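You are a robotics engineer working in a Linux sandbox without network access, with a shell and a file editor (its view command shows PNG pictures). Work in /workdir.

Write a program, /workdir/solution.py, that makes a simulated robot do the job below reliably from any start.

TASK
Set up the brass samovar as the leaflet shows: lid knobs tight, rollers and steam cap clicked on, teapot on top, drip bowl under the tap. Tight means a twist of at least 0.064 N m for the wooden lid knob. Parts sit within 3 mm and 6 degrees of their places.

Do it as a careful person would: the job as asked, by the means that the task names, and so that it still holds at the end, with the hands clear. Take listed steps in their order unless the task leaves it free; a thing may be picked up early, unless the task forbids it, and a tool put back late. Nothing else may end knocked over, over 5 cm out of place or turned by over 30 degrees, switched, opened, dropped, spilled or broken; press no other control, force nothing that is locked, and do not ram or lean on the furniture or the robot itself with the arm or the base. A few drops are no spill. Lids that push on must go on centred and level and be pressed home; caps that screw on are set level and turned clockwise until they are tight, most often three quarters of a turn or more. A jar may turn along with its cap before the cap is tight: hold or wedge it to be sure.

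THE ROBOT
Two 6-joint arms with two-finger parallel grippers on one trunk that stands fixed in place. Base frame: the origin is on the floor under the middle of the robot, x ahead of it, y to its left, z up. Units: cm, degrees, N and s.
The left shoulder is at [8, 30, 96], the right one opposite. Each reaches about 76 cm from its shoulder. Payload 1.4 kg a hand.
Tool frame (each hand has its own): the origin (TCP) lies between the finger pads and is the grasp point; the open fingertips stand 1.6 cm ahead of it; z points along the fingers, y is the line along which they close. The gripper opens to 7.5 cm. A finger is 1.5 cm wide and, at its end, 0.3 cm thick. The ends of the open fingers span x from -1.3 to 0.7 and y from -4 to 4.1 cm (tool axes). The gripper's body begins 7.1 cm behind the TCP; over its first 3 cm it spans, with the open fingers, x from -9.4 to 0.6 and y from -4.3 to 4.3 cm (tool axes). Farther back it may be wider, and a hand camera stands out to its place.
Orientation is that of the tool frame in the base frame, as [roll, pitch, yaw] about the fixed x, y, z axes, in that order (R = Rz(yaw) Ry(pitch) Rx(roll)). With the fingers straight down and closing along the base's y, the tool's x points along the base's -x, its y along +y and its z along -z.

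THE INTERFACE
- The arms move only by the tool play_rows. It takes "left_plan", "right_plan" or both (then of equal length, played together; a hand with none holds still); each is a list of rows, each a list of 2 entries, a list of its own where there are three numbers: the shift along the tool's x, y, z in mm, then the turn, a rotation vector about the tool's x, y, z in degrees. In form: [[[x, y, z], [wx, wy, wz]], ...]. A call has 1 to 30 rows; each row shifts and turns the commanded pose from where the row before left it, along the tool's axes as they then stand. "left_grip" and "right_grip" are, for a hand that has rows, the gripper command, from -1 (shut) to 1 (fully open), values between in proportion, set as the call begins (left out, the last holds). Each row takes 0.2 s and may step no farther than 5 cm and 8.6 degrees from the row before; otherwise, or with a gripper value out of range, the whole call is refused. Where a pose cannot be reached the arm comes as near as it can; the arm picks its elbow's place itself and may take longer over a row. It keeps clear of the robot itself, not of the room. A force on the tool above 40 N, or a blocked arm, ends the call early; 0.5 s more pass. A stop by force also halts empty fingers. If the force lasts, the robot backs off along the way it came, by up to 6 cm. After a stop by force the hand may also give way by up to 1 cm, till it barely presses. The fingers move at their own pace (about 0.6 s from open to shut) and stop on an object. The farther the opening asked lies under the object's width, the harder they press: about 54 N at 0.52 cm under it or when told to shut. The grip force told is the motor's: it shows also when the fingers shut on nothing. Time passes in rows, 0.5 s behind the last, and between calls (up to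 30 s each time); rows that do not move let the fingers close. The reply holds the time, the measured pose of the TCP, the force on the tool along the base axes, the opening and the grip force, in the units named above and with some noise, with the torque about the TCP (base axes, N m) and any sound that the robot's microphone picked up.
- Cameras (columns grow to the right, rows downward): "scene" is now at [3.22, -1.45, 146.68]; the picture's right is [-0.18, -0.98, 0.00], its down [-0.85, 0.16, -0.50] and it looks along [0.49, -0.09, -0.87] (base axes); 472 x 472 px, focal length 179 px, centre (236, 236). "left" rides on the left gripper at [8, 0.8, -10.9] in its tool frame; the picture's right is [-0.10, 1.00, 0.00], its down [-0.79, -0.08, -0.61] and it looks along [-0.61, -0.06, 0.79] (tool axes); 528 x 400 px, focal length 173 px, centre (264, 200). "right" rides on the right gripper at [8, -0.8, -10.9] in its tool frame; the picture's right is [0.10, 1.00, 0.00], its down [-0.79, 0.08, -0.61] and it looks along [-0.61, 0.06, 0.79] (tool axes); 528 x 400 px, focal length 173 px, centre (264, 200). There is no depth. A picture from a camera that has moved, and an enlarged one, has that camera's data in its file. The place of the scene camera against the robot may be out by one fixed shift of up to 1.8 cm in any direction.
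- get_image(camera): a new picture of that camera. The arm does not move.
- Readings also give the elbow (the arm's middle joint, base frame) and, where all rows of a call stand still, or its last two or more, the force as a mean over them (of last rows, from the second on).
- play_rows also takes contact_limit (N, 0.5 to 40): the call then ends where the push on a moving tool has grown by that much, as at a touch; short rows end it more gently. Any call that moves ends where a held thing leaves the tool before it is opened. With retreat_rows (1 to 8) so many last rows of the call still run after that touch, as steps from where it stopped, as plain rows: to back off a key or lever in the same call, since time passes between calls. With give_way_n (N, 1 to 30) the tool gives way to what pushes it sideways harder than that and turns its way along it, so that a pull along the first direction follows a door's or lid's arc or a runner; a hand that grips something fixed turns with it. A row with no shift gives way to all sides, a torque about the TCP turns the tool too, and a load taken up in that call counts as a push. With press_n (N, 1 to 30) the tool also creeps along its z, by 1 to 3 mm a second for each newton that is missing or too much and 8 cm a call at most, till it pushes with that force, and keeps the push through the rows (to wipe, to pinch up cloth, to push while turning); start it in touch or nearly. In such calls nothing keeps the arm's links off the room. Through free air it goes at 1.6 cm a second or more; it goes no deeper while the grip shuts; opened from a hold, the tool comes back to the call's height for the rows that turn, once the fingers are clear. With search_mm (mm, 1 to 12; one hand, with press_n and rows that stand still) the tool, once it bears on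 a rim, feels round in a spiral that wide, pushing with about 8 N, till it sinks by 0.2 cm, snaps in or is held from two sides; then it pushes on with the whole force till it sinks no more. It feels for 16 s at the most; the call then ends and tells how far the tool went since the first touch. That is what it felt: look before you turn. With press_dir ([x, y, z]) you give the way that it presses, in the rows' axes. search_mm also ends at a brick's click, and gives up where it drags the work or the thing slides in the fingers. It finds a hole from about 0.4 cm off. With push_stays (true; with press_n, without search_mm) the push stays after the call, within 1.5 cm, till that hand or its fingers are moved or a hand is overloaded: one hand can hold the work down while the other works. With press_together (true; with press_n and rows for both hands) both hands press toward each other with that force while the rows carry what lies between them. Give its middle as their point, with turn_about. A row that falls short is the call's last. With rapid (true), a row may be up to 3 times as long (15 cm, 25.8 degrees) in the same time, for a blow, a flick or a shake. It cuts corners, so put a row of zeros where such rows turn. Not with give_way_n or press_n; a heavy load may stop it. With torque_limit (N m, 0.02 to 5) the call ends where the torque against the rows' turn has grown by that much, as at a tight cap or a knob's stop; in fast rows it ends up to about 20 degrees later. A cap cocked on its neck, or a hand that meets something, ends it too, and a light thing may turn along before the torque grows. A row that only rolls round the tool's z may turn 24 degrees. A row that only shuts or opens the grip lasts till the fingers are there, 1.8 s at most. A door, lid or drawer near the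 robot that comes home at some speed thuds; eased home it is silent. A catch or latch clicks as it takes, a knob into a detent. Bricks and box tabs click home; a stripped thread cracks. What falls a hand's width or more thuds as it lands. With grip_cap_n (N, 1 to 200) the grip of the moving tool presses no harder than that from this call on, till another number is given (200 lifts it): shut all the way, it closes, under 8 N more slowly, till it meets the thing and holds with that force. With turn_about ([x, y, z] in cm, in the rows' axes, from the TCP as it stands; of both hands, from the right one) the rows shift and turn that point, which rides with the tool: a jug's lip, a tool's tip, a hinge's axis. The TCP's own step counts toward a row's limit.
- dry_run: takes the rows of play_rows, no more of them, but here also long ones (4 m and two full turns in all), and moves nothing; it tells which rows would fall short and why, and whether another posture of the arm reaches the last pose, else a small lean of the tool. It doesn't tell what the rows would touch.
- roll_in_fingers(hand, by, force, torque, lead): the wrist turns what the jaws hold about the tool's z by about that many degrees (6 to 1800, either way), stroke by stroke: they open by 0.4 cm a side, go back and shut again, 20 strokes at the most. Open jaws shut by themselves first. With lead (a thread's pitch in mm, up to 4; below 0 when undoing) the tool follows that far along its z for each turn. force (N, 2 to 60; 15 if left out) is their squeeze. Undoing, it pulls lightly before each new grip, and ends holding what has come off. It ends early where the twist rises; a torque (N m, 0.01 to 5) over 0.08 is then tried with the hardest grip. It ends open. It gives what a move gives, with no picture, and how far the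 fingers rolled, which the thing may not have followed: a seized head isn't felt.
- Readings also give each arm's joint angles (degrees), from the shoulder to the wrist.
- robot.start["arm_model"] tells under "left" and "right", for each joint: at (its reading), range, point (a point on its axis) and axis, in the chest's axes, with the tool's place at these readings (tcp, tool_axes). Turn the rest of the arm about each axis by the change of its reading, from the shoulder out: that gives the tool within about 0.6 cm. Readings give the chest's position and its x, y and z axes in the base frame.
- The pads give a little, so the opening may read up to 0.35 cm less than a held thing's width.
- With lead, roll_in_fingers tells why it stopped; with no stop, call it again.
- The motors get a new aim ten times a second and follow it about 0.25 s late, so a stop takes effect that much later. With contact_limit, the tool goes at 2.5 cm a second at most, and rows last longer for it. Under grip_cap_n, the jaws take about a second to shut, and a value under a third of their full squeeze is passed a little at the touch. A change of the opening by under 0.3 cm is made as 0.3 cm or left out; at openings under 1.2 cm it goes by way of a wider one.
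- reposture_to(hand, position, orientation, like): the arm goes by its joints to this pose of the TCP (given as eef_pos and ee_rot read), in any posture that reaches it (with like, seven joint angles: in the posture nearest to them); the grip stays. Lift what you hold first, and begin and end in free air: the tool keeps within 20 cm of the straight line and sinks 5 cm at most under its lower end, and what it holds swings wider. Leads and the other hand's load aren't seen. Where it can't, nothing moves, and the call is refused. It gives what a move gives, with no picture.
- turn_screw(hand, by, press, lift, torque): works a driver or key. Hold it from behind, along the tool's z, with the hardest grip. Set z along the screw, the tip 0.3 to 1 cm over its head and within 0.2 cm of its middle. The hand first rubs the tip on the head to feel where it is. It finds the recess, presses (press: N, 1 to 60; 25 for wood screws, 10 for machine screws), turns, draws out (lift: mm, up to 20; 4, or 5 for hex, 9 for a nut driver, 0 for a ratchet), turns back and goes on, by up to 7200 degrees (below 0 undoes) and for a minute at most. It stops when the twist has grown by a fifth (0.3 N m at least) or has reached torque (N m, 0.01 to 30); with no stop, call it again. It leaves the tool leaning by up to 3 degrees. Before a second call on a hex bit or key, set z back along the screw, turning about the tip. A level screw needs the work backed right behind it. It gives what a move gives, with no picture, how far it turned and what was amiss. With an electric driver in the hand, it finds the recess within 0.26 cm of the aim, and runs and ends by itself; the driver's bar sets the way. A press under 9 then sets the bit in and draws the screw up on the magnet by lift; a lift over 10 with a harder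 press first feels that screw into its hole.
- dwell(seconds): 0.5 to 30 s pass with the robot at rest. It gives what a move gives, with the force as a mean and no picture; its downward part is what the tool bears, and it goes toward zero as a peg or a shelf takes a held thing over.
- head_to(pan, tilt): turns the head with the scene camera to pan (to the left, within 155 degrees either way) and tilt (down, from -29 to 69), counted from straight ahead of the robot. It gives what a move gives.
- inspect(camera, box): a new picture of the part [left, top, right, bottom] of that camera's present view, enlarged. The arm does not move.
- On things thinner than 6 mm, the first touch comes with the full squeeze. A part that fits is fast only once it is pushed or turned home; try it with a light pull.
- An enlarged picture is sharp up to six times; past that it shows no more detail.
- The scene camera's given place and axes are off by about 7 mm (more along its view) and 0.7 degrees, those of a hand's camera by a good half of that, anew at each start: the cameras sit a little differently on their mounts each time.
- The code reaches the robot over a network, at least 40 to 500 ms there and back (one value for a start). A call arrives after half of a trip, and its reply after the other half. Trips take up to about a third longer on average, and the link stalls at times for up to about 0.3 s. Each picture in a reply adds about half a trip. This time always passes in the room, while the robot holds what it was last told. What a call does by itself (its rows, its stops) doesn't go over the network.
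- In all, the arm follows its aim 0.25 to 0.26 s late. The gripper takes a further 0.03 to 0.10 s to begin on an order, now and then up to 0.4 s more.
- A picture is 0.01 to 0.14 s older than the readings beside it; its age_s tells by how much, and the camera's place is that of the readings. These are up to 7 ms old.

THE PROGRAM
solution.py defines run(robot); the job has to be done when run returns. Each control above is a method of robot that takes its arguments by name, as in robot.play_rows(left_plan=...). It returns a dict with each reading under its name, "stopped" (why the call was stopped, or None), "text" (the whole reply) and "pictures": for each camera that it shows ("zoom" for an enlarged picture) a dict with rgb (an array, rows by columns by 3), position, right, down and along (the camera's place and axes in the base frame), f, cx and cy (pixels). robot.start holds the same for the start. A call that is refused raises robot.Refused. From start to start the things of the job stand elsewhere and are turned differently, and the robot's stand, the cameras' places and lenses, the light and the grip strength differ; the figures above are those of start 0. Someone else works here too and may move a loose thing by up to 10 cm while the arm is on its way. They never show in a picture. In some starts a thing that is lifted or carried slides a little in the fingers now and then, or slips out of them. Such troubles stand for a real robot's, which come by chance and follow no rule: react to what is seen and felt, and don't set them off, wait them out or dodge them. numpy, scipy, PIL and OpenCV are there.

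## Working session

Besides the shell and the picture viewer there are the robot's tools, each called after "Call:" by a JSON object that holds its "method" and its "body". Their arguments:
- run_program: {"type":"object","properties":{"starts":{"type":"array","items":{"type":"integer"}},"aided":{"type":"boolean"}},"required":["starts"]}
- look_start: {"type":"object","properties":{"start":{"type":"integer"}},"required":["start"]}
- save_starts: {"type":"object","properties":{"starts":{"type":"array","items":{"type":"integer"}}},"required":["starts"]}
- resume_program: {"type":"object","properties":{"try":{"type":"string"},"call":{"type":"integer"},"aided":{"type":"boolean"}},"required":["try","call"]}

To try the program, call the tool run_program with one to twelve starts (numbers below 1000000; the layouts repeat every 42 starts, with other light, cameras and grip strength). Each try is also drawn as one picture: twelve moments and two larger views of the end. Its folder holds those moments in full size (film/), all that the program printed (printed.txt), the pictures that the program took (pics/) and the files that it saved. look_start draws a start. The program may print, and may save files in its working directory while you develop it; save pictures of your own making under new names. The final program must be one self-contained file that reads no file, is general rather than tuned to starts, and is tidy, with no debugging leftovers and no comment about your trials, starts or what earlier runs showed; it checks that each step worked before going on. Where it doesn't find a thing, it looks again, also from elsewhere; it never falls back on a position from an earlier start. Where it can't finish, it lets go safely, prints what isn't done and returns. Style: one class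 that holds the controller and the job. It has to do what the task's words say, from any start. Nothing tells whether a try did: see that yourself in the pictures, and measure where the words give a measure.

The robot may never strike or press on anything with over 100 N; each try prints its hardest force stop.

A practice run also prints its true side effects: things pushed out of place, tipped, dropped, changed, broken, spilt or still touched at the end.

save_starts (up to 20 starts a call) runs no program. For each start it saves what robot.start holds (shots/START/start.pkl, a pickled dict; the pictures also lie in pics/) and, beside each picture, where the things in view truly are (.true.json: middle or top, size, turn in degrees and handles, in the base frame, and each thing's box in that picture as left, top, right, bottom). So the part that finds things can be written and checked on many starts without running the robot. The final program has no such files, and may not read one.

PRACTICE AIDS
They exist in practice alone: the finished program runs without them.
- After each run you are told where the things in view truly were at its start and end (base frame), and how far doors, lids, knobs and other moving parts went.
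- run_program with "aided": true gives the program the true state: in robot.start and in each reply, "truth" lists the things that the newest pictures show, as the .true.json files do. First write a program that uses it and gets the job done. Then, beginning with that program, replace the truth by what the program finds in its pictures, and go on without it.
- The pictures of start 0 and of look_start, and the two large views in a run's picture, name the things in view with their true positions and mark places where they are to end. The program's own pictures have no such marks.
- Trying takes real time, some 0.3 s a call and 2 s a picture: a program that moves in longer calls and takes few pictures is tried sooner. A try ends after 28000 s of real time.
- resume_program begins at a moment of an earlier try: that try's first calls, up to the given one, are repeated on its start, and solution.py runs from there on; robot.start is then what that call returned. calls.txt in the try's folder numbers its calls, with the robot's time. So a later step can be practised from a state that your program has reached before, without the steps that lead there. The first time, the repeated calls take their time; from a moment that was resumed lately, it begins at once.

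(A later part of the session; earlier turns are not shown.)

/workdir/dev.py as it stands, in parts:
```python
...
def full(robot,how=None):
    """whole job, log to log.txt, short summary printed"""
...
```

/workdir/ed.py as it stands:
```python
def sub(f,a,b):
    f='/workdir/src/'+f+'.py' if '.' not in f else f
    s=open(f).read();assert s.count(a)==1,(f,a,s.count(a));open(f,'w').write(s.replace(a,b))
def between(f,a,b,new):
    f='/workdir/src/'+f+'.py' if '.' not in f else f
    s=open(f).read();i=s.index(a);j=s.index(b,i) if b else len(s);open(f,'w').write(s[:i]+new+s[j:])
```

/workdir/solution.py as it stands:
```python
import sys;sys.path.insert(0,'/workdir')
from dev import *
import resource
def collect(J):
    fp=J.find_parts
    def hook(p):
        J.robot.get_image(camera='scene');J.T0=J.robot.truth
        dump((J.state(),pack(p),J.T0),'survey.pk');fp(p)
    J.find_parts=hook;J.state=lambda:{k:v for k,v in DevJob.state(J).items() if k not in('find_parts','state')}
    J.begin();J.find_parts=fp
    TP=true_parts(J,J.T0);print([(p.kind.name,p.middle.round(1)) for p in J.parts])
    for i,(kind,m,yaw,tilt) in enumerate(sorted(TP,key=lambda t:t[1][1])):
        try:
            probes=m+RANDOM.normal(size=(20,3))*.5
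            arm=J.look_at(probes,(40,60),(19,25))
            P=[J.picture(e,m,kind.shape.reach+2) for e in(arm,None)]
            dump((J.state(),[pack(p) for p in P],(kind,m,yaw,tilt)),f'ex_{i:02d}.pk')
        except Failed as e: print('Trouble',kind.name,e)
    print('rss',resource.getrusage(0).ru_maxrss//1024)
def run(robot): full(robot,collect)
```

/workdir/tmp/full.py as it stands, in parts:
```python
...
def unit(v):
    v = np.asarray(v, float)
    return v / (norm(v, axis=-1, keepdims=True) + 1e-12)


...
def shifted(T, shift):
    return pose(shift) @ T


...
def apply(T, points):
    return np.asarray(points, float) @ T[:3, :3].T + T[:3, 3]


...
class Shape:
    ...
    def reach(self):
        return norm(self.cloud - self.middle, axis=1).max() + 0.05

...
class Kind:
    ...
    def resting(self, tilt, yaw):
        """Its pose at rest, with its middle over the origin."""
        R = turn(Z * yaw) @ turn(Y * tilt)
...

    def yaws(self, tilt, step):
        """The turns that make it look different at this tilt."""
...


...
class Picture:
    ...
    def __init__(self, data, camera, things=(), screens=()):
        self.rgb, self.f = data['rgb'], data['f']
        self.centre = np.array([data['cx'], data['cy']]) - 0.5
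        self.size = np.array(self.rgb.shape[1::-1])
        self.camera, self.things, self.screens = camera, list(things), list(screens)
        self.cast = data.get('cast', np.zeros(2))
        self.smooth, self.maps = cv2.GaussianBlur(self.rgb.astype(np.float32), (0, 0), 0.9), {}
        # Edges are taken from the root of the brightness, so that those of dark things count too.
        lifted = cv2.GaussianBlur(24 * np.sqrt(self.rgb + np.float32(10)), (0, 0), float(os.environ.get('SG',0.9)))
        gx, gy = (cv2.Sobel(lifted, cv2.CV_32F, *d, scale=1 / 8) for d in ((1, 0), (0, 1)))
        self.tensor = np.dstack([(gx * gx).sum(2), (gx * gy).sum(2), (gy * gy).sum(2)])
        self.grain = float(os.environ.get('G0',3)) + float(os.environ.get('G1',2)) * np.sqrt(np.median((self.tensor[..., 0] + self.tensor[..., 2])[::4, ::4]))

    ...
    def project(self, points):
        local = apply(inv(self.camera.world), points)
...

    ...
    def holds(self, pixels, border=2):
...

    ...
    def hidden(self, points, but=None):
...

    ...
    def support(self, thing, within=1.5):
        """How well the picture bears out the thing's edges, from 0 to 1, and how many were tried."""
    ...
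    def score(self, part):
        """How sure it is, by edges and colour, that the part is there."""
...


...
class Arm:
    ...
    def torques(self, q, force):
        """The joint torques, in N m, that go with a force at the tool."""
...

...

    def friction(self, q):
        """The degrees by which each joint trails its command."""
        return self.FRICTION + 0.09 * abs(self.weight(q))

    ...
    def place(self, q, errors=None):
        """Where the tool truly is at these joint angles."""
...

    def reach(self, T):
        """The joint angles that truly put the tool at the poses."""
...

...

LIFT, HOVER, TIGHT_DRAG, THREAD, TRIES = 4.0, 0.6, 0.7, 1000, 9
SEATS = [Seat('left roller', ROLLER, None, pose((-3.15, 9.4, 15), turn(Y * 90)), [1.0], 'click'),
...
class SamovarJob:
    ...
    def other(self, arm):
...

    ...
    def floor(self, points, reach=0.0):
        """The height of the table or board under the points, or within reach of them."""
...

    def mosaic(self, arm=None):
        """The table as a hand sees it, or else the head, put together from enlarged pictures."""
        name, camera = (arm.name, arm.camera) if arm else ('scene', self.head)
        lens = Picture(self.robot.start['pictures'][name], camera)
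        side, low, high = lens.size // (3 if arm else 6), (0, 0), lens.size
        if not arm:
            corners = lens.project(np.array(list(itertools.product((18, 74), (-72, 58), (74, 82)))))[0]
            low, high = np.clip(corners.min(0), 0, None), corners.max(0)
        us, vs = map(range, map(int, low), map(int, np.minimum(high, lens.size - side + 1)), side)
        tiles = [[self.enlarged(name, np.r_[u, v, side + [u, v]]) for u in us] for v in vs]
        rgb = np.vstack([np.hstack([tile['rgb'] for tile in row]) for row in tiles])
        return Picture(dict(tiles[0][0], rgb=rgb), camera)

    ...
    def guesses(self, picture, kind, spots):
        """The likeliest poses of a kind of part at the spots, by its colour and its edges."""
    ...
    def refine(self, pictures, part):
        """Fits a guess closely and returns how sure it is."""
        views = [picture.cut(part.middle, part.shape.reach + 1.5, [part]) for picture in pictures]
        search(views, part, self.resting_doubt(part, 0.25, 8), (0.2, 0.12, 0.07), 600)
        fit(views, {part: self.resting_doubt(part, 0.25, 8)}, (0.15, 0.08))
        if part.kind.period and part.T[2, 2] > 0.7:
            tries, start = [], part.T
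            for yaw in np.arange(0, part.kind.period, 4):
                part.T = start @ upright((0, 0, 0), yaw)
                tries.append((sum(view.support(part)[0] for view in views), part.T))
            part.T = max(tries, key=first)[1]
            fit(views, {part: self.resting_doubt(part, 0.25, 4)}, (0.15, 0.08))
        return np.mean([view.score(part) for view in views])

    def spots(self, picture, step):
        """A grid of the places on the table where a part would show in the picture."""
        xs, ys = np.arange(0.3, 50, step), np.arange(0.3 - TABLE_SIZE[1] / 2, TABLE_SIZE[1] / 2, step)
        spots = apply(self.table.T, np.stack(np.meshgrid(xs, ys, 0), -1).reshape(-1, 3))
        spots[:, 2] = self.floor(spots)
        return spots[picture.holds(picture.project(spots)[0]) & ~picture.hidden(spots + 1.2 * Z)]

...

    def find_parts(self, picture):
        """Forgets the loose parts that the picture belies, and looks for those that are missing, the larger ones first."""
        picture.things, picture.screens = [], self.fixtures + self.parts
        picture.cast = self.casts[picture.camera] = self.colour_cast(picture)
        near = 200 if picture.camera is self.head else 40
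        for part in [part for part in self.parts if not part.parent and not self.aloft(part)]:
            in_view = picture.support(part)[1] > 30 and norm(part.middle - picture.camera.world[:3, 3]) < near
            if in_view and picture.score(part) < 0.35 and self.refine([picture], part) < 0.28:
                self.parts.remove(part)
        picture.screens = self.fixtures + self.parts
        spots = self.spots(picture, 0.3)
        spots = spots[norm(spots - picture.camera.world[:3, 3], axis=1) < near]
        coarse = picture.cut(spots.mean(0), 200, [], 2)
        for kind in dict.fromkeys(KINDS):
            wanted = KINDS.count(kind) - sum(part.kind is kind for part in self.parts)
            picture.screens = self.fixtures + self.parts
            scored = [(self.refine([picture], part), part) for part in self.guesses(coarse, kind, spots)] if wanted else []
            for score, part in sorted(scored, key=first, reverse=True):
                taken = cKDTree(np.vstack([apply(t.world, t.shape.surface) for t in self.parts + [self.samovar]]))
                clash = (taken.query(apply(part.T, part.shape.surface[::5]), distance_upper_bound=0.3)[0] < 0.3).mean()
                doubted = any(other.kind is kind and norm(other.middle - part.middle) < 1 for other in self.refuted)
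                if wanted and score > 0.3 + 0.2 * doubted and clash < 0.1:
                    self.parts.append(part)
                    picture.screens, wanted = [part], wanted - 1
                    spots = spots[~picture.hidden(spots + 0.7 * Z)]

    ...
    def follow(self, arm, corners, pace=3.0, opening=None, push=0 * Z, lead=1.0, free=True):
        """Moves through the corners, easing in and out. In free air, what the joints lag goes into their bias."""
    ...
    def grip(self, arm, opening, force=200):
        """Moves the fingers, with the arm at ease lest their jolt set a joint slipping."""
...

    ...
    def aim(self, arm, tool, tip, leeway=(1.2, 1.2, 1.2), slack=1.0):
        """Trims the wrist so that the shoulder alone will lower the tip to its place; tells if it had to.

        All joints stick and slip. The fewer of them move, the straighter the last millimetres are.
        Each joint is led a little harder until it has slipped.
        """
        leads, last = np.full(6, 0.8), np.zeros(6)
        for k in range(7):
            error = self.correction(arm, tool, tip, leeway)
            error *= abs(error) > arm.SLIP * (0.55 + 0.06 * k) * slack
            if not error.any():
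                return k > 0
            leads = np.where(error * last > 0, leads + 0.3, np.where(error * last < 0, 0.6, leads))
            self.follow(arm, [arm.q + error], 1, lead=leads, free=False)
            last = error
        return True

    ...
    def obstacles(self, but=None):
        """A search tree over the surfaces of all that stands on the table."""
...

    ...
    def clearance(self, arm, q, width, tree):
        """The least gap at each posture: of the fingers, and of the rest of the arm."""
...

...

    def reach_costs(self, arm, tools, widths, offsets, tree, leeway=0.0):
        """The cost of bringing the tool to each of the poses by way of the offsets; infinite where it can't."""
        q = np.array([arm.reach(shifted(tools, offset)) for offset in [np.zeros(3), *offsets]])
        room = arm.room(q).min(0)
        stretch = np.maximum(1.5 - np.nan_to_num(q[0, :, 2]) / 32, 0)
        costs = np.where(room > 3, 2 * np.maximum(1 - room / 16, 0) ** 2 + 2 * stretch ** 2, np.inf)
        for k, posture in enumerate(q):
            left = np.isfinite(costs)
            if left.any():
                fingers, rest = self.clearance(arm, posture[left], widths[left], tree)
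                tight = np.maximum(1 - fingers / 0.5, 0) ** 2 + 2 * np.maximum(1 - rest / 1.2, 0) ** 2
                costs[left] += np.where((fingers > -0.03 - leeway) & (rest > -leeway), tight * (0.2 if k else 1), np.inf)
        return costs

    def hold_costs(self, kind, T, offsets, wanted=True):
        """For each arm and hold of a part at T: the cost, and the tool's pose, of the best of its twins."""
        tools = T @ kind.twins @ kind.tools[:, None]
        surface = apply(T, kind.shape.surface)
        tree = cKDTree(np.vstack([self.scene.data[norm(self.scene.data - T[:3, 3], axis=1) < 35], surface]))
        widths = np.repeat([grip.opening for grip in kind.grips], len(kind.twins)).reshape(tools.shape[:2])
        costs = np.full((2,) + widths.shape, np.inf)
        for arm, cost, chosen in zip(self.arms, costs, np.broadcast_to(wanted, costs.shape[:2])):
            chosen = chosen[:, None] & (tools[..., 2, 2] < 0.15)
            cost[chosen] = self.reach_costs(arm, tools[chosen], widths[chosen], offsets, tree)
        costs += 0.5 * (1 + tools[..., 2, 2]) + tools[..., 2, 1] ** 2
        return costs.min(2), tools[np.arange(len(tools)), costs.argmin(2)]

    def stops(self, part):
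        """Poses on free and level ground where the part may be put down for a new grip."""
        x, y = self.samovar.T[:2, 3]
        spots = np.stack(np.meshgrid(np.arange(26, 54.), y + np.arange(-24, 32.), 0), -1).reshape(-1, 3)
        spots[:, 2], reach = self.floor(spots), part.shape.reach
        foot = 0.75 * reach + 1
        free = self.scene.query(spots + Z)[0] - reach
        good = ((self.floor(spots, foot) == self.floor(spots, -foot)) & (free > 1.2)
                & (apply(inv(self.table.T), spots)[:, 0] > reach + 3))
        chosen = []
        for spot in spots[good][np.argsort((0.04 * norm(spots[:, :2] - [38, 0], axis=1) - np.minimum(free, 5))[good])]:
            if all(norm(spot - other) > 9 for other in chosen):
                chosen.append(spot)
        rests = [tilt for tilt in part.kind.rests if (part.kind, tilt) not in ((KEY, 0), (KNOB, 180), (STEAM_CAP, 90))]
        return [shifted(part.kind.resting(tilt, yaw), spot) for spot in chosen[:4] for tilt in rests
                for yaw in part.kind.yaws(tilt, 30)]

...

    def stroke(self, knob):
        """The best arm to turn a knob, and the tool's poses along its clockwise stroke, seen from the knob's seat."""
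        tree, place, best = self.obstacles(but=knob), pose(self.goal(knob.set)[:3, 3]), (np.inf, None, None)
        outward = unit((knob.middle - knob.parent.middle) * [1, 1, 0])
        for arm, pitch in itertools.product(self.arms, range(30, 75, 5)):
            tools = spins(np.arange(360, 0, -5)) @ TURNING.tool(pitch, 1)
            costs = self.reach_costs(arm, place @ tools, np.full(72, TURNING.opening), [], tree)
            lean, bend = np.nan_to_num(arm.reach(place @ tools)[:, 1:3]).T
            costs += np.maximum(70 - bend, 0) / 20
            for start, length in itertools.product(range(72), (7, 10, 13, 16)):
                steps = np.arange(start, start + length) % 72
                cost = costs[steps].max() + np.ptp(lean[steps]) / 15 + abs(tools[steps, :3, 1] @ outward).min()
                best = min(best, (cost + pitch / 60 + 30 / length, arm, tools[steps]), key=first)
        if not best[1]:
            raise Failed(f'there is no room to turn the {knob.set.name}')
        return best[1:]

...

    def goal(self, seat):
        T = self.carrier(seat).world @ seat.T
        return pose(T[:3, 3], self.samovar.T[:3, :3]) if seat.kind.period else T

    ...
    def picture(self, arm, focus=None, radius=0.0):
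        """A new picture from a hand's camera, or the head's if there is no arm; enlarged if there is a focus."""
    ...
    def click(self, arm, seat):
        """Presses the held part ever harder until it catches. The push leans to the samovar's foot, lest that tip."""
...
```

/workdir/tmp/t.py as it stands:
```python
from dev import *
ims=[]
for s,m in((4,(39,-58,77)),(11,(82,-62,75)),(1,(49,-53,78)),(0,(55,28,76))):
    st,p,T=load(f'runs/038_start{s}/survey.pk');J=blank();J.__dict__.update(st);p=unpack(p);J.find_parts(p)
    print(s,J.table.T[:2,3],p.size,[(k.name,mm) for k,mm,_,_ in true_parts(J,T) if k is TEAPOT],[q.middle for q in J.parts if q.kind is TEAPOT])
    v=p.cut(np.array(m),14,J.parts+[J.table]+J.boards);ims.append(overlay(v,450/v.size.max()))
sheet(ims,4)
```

View /workdir/tmp/a.png

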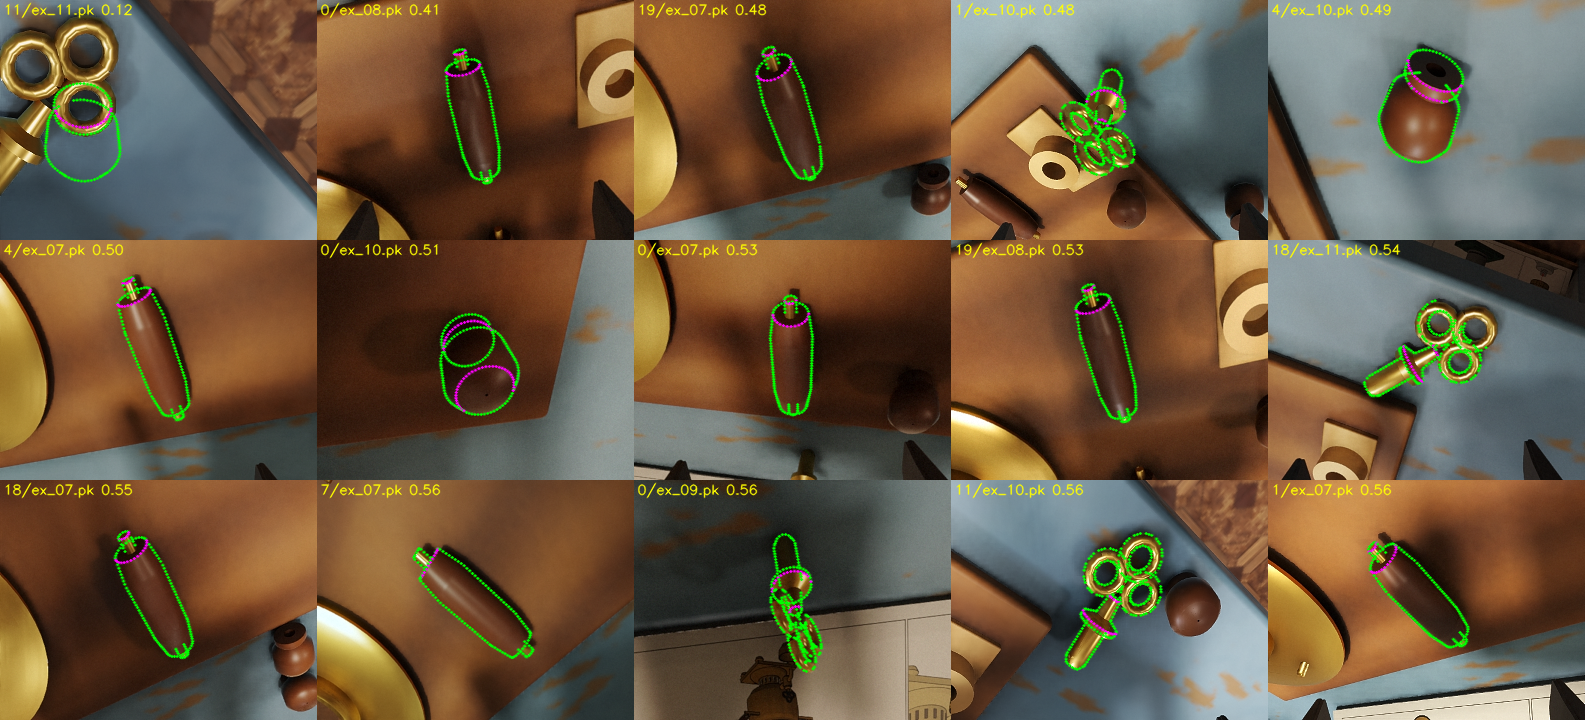

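```bash
cd /workdir; python3 - <<'E'
from ed import *
sub('d_fit',"float(os.environ.get('SG',0.9))","1.1")
sub('d_fit',"float(os.environ.get('G0',3)) + float(os.environ.get('G1',2)) *","2 + 2 *")
E
python3 - < tmp/t.py
```

```text
4 [ 25.04 -13.38] [2360 1416] [('teapot', array([ 41.21, -58.53,  77.5 ]))] [array([62.38,  9.38, 77.54])]
11 [37.32 -1.26] [2360  944] [('teapot', array([ 53.59, -46.14,  77.9 ]))] [array([ 54.02, -46.77,  77.03])]
1 [ 32.87 -12.08] [2360  944] [('teapot', array([ 48.12, -52.62,  78.5 ]))] [array([ 49.02, -53.35,  77.55])]
0 [ 34.03 -10.23] [2360  944] [('teapot', array([ 45.91, -54.48,  77.5 ]))] [array([ 45.88, -54.53,  77.31])]
```

View /workdir/tmp/a.png

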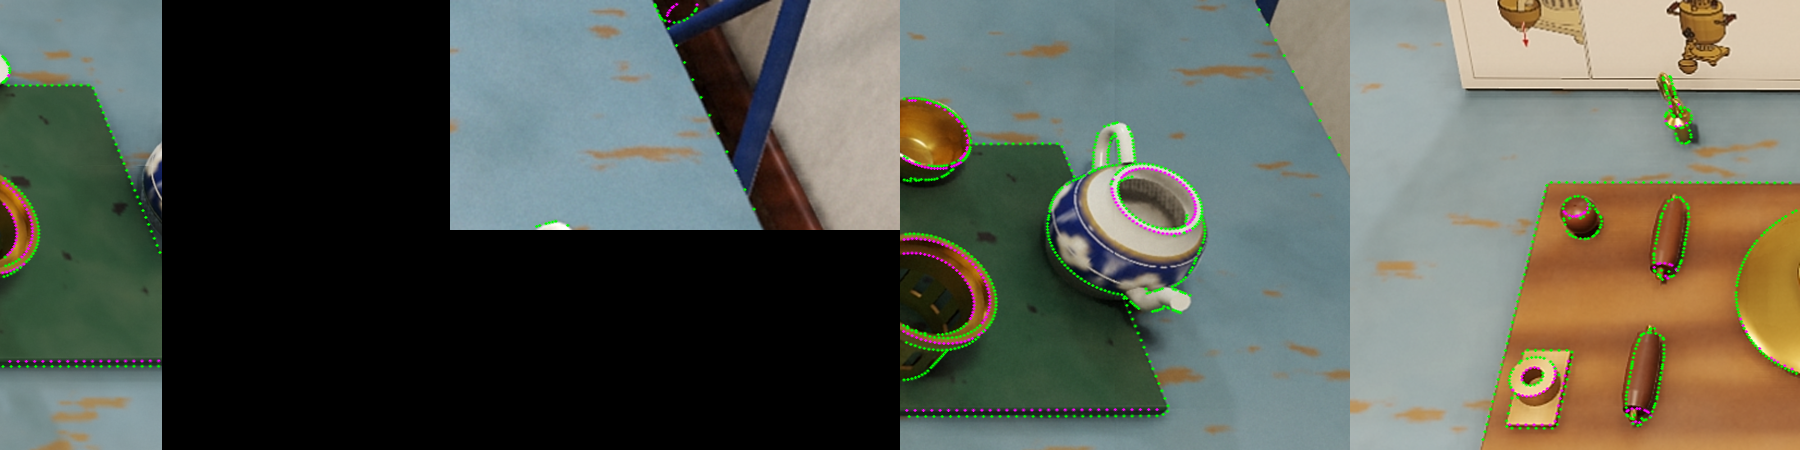

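```bash
cd /workdir; python3 - <<'E'
from ed import *
# ---- vision
sub('g_see',"""        side, low, high = lens.size // (3 if arm else 6), (0, 0), lens.size
        if not arm:
            corners = lens.project(np.array(list(itertools.product((18, 74), (-72, 58), (74, 82)))))[0]
            low, high = np.clip(corners.min(0), 0, None), corners.max(0)
        us, vs = map(range, map(int, low), map(int, np.minimum(high, lens.size - side + 1)), side)
""","""        side, low, high = lens.size // (3 if arm else 6), np.zeros(2, int), lens.size
        if not arm:
            corners = lens.project(np.array(list(itertools.product((18, 78), (-72, 58), (74, 82)))))[0].astype(int)
            low, high = corners.min(0), corners.max(0)
        span = np.minimum(-((low - high) // side), lens.size // side) * side
        low = np.clip(low, 0, lens.size - span)
        us, vs = map(range, low, low + span, side)
""")
sub('g_see',"""        return np.mean([view.score(part) for view in views])
""","""        return np.average([view.score(part) for view in views], weights=[view.support(part)[1] + 1e-3 for view in views])
""")
sub('g_see',"""        return spots[picture.holds(picture.project(spots)[0]) & ~picture.hidden(spots + 1.2 * Z)]""",
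"""        return spots[picture.holds(picture.project(spots + Z)[0], 12) & ~picture.hidden(spots + 1.2 * Z) & (spots[:, 0] < 78)]""")
sub('g_see',"""            scored = [(self.refine([picture], part), part) for part in self.guesses(coarse, kind, spots)] if wanted else []
""","""            scored = [(self.refine([picture], part) - 0.1 * self.refutations(part), part)
                      for part in (self.guesses(coarse, kind, spots) if wanted else [])]
""")
sub('g_see',"""                doubted = any(other.kind is kind and norm(other.middle - part.middle) < 1 for other in self.refuted)
                if wanted and score > 0.3 + 0.2 * doubted and clash < 0.1:""","""                if wanted and score > 0.36 and clash < 0.1:""")
sub('g_see',"""    def find_parts(self, picture):""","""    def refutations(self, part):
        \"\"\"How often a closer look has shown no such part at its place.\"\"\"
        return sum(other.kind is part.kind and norm(other.middle - part.middle) < 1.5 for other in self.refuted)

    def find_parts(self, picture):""")
sub('g_see',"picture.score(part) < 0.35 and self.refine([picture], part) < 0.28","picture.score(part) < 0.4 and self.refine([picture], part) < 0.33")
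# ---- arm
sub('e_arm',"""    def friction(self, q):""","""    def strength(self, q, way):
        \"\"\"The hardest push in a direction; any harder, and a joint gives so far that the arm counts as blocked.\"\"\"
        return 12 / abs(self.torques(q, way) / self.STIFFNESS).max()

    def friction(self, q):""")
sub('h_move',"""            self.follow(arm, [arm.q + error], 1, lead=leads, free=False)
            last = error
""","""            last, before = error, arm.readings
            self.follow(arm, [arm.q + error], 1, lead=leads, free=False)
            crept = (arm.readings - before) * (error == 0)
            arm.bias = np.clip(arm.bias - crept * (abs(crept) > 0.2), -2.5, 2.5)
""")
# ---- planner
between('i_plan',"    def reach_costs(","    def stops(",'''    def reach_costs(self, arm, tools, widths, offsets, tree, leeway=0.0):
        """The cost of bringing the tool to each of the poses by way of the offsets; infinite where it can't."""
        q = np.array([arm.reach(shifted(tools, offset)) for offset in [np.zeros(3), *offsets]])
        room = arm.room(q).min(0)
        stretch = np.maximum(58 - np.nan_to_num(q[0, :, 2]), 0) / 15
        costs = np.where(room > 6 - 15 * leeway, 3 * np.maximum(1 - room / 20, 0) ** 2 + stretch ** 2, np.inf)
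        for k, posture in enumerate(q):
            left = np.isfinite(costs)
            if left.any():
                fingers, rest = self.clearance(arm, posture[left], widths[left], tree)
                tight = np.maximum(1 - fingers / 0.5, 0) ** 2 + 2 * np.maximum(1 - rest / 1.2, 0) ** 2
                costs[left] += np.where((fingers > -0.03 - leeway) & (rest > -leeway), tight * (0.2 if k else 1), np.inf)
        low = np.maximum(TABLE_HEIGHT + 8 - (tools @ np.r_[8, 0, -10.9, 1])[:, 2], 0)
        return costs + 0.5 * (1 + tools[:, 2, 2]) + tools[:, 2, 1] ** 2 + np.where(low < 4.5 + 5 * leeway, low / 4, np.inf)

    def pressing(self, arm, q):
        """The way to press a part home at this posture, and how hard the arm can press that way.

        The push leans to the samovar's foot, lest that tip, and along the fingers where the wrist needs it.
        """
        tool = arm.place(q)
        down = unit((self.samovar.T[:3, 3] - apply(tool, Z)) * [0.5, 0.5, 1])
        ways = [unit(down + k * tool[:3, 2] * [1, 1, 0]) for k in (0, 0.12, 0.24)]
        way = max(ways, key=lambda way: min(arm.strength(q, way), CLICK_FORCE))
        return way, arm.strength(q, way)

    def weakness(self, arm, tools, costs):
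        """The further cost of poses at which the arm may be too weak to make a part click."""
        strengths = [self.pressing(arm, q)[1] if cost < 12 else 0 for q, cost in zip(arm.reach(tools), costs)]
        return np.maximum(CLICK_FORCE - np.array(strengths), 0) / 2

    def hold_costs(self, kind, T, offsets, wanted=True, clicks=False):
        """For each arm and hold of a part at T: the cost, and the tool's pose, of the best of its twins."""
        tools = T @ kind.twins @ kind.tools[:, None]
        surface = apply(T, kind.shape.surface)
        tree = cKDTree(np.vstack([self.scene.data[norm(self.scene.data - T[:3, 3], axis=1) < 35], surface]))
        widths = np.repeat([grip.opening for grip in kind.grips], len(kind.twins)).reshape(tools.shape[:2])
        costs = np.full((2,) + widths.shape, np.inf)
        for arm, cost, chosen in zip(self.arms, costs, np.broadcast_to(wanted, costs.shape[:2])):
            chosen = chosen[:, None] & (tools[..., 2, 2] < 0.15)
            cost[chosen] = self.reach_costs(arm, tools[chosen], widths[chosen], offsets, tree)
            if clicks:
                cost[chosen] += self.weakness(arm, tools[chosen], cost[chosen])
        return costs.min(2), tools[np.arange(len(tools)), costs.argmin(2)]

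''')
between('i_plan',"    def stops(","    def stroke(",'''    def free_spots(self, part):
        """Places on free and level ground where the part may be put down."""
        x, y = self.samovar.T[:2, 3]
        spots = np.stack(np.meshgrid(np.arange(26, 54.), y + np.arange(-24, 32.), 0), -1).reshape(-1, 3)
        spots[:, 2], reach = self.floor(spots), part.shape.reach
        foot = 0.75 * reach + 1
        free = self.scene.query(spots + Z)[0] - reach
        good = ((self.floor(spots, foot) == self.floor(spots, -foot)) & (free > 1.2)
                & (apply(inv(self.table.T), spots)[:, 0] > reach + 3))
        chosen = []
        for spot in spots[good][np.argsort((0.04 * norm(spots[:, :2] - [38, 0], axis=1) - np.minimum(free, 5))[good])]:
            if all(norm(spot - other) > 9 for other in chosen):
                chosen.append(spot)
        return chosen[:4]

    def stops(self, part):
        """Poses in which the part may be put down for a new grip."""
        return [shifted(part.kind.resting(tilt, yaw), spot) for spot in self.free_spots(part)
                for tilt in part.kind.stops for yaw in part.kind.yaws(tilt, 30)]

    def plan(self, part, seat):
        """The next leg of the part's best way to its seat: cost, arm, hold, tool at the start, and the stop or None."""
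        kind, lift, self.scene = part.kind, [LIFT * Z], self.obstacles(but=part)
        start, tools = self.hold_costs(kind, part.T, lift)
        start += np.array([grip.cost for grip in kind.grips]) + part.setbacks
        end = self.hold_costs(kind, self.goal(seat), self.way(seat), clicks=seat.fixing == 'click')[0]
        totals, stops = [start + end], [None]
        if totals[0].min() > 3.5:
            stops += self.stops(part)
            middle = np.array([self.hold_costs(kind, T, lift)[0] for T in stops[1:]]).reshape(-1, *start.shape)
            onward = (middle + end).min((1, 2), initial=np.inf) + 3
            second = (middle + onward[:, None, None]).min(0, initial=np.inf)
            onward = np.minimum(onward, (middle + second).min((1, 2), initial=np.inf) + 3)
            totals += list(start + middle + onward[:, None, None])
        stop, side, hold = np.unravel_index(np.argmin(totals), np.shape(totals))
        return np.min(totals), self.arms[side], hold, tools[side, hold], stops[stop]

''')
sub('i_plan',"""            costs += np.maximum(70 - bend, 0) / 20
""","""            costs += np.maximum(70 - bend, 0) / 30
""")
sub('i_plan',"cost + pitch / 60 + 30 / length","cost + pitch / 120 + 30 / length")
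sub('i_plan',"""    def goal(self, seat):""","""    def way(self, seat):
        return seat.way @ self.samovar.T[:3, :3].T

    def goal(self, seat):""")
sub('f_head',"LIFT, HOVER, TIGHT_DRAG, THREAD, TRIES = 4.0, 0.6, 0.7, 1000, 9","LIFT, HOVER, CLICK_FORCE, TIGHT_DRAG, THREAD, TRIES = 4.0, 0.6, 26, 0.7, 1080, 14")
E
cat tp.py t6.py; grep -n "setbacks\|\.stops" src/*.py
```

```text
"""offline planner test on true layouts"""
from dv import *
def world(s):
    J=blank();tr=truth(s);g=lambda n:[t for t in tr if n in t['name']]
    t=g('charcoal')[0];J.samovar=Frame(upright((*t['centre'][:2],74),t['yaw']+90)@pose((3.4,0,0)),SAMOVAR)
    J.boards=[Frame(upright((*g(n)[0]['centre'][:2],74),g(n)[0]['yaw']),sh) for n,sh in(('cutting',CUTTING_BOARD),('green',GREEN_BOARD))]
    b=J.boards[0].T[:3,3];J.table=Frame(pose((b[0]-16,J.samovar.T[1,3],74)),TABLE);J.leaflet=Frame(pose(b+[21,5,0]),LEAFLET)
    seen=set()
    for t in tr:
        k=NAMES.get(t['name'])
        if not k:continue
        tilt=90 if k is ROLLER else t['tilt'] if t['tilt']>60 else 0
        c=np.array(t['centre']);c[2]=J.floor(c)
        J.parts.append(Part(k,shifted(k.resting(tilt,t['yaw']+90),c)))
    for a in J.arms:a.moved_to(np.array([-69,0,90,80,90,0.]));a.opened_to(7.5)
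    return J
def desc(J,arm,T):
    return f"az{heading(T[:3,2]):4.0f} t{angle_between(T[:3,2],-Z):3.0f}"
if __name__=='__main__':
  for s in [int(a) for a in sys.argv[1:]]:
    J=world(s);print('==',s,J.samovar.T[:2,3]);t0=time.time();out=''
    for seat in SEATS:
        c=[p for p in J.parts if p.kind is seat.kind and not p.set]
        if not c:
            p=Part(seat.kind,J.goal(seat));p.set=True;J.parts.append(p);out+=f' {seat.name}:-';continue
        p=c[0];out+=f' | {seat.name}:';t1=time.time()
        for leg in range(4):
            cost,arm,grip,tool,stop=J.plan(p,seat)
            out+=f" {arm.name[0].upper()}{cost:.1f}t{angle_between(tool[:3,2],-Z):.0f}"
            if stop is None or cost>1e3:break
            p.T=stop
        p.T=J.goal(seat);p.set=True
    print(out,round(time.time()-t0),'s')
from tp import *
for s in range(0,20):
    J=world(s)
    if J.samovar.T[0,3]<55 and s%4:continue
    out=f'{s:2d} {J.samovar.T[:2,3].round()}'
    J.parts=[]
    for seat in SEATS[:6]:
        p=Part(seat.kind,seat.T);p.parent=J.carrier(seat);p.set=seat;J.parts.append(p)
        if seat.kind is KNOB:
            a,t=J.stroke(p);q=a.reach(shifted(t,J.goal(seat)[:3,3]))
            out+=f' | {a.name[0]} n{len(t)} p{angle_between(t[0][:3,2],-Z):.0f} az{heading(t[0][:3,2]):.0f} J2 {np.ptp(q[:,1]):.0f} J3 {q[:,2].min():.0f}'
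    print(out)
src/i_plan.py:133:                for tilt in part.kind.stops for yaw in part.kind.yaws(tilt, 30)]
src/i_plan.py:139:        start += np.array([grip.cost for grip in kind.grips]) + part.setbacks
src/i_plan.py:143:            stops += self.stops(part)
src/k_job.py:440:            stops = self.stops(arm.held)
```

```bash
cd /workdir; wc -l src/*.py dev.py
```

```text
   120 src/a_geom.py
   133 src/b_shape.py
   160 src/c_parts.py
   277 src/d_fit.py
   170 src/e_arm.py
    50 src/f_head.py
   147 src/g_see.py
   156 src/h_move.py
   177 src/i_plan.py
   158 src/j_look.py
   485 src/k_job.py
   129 dev.py
  2162 total
```

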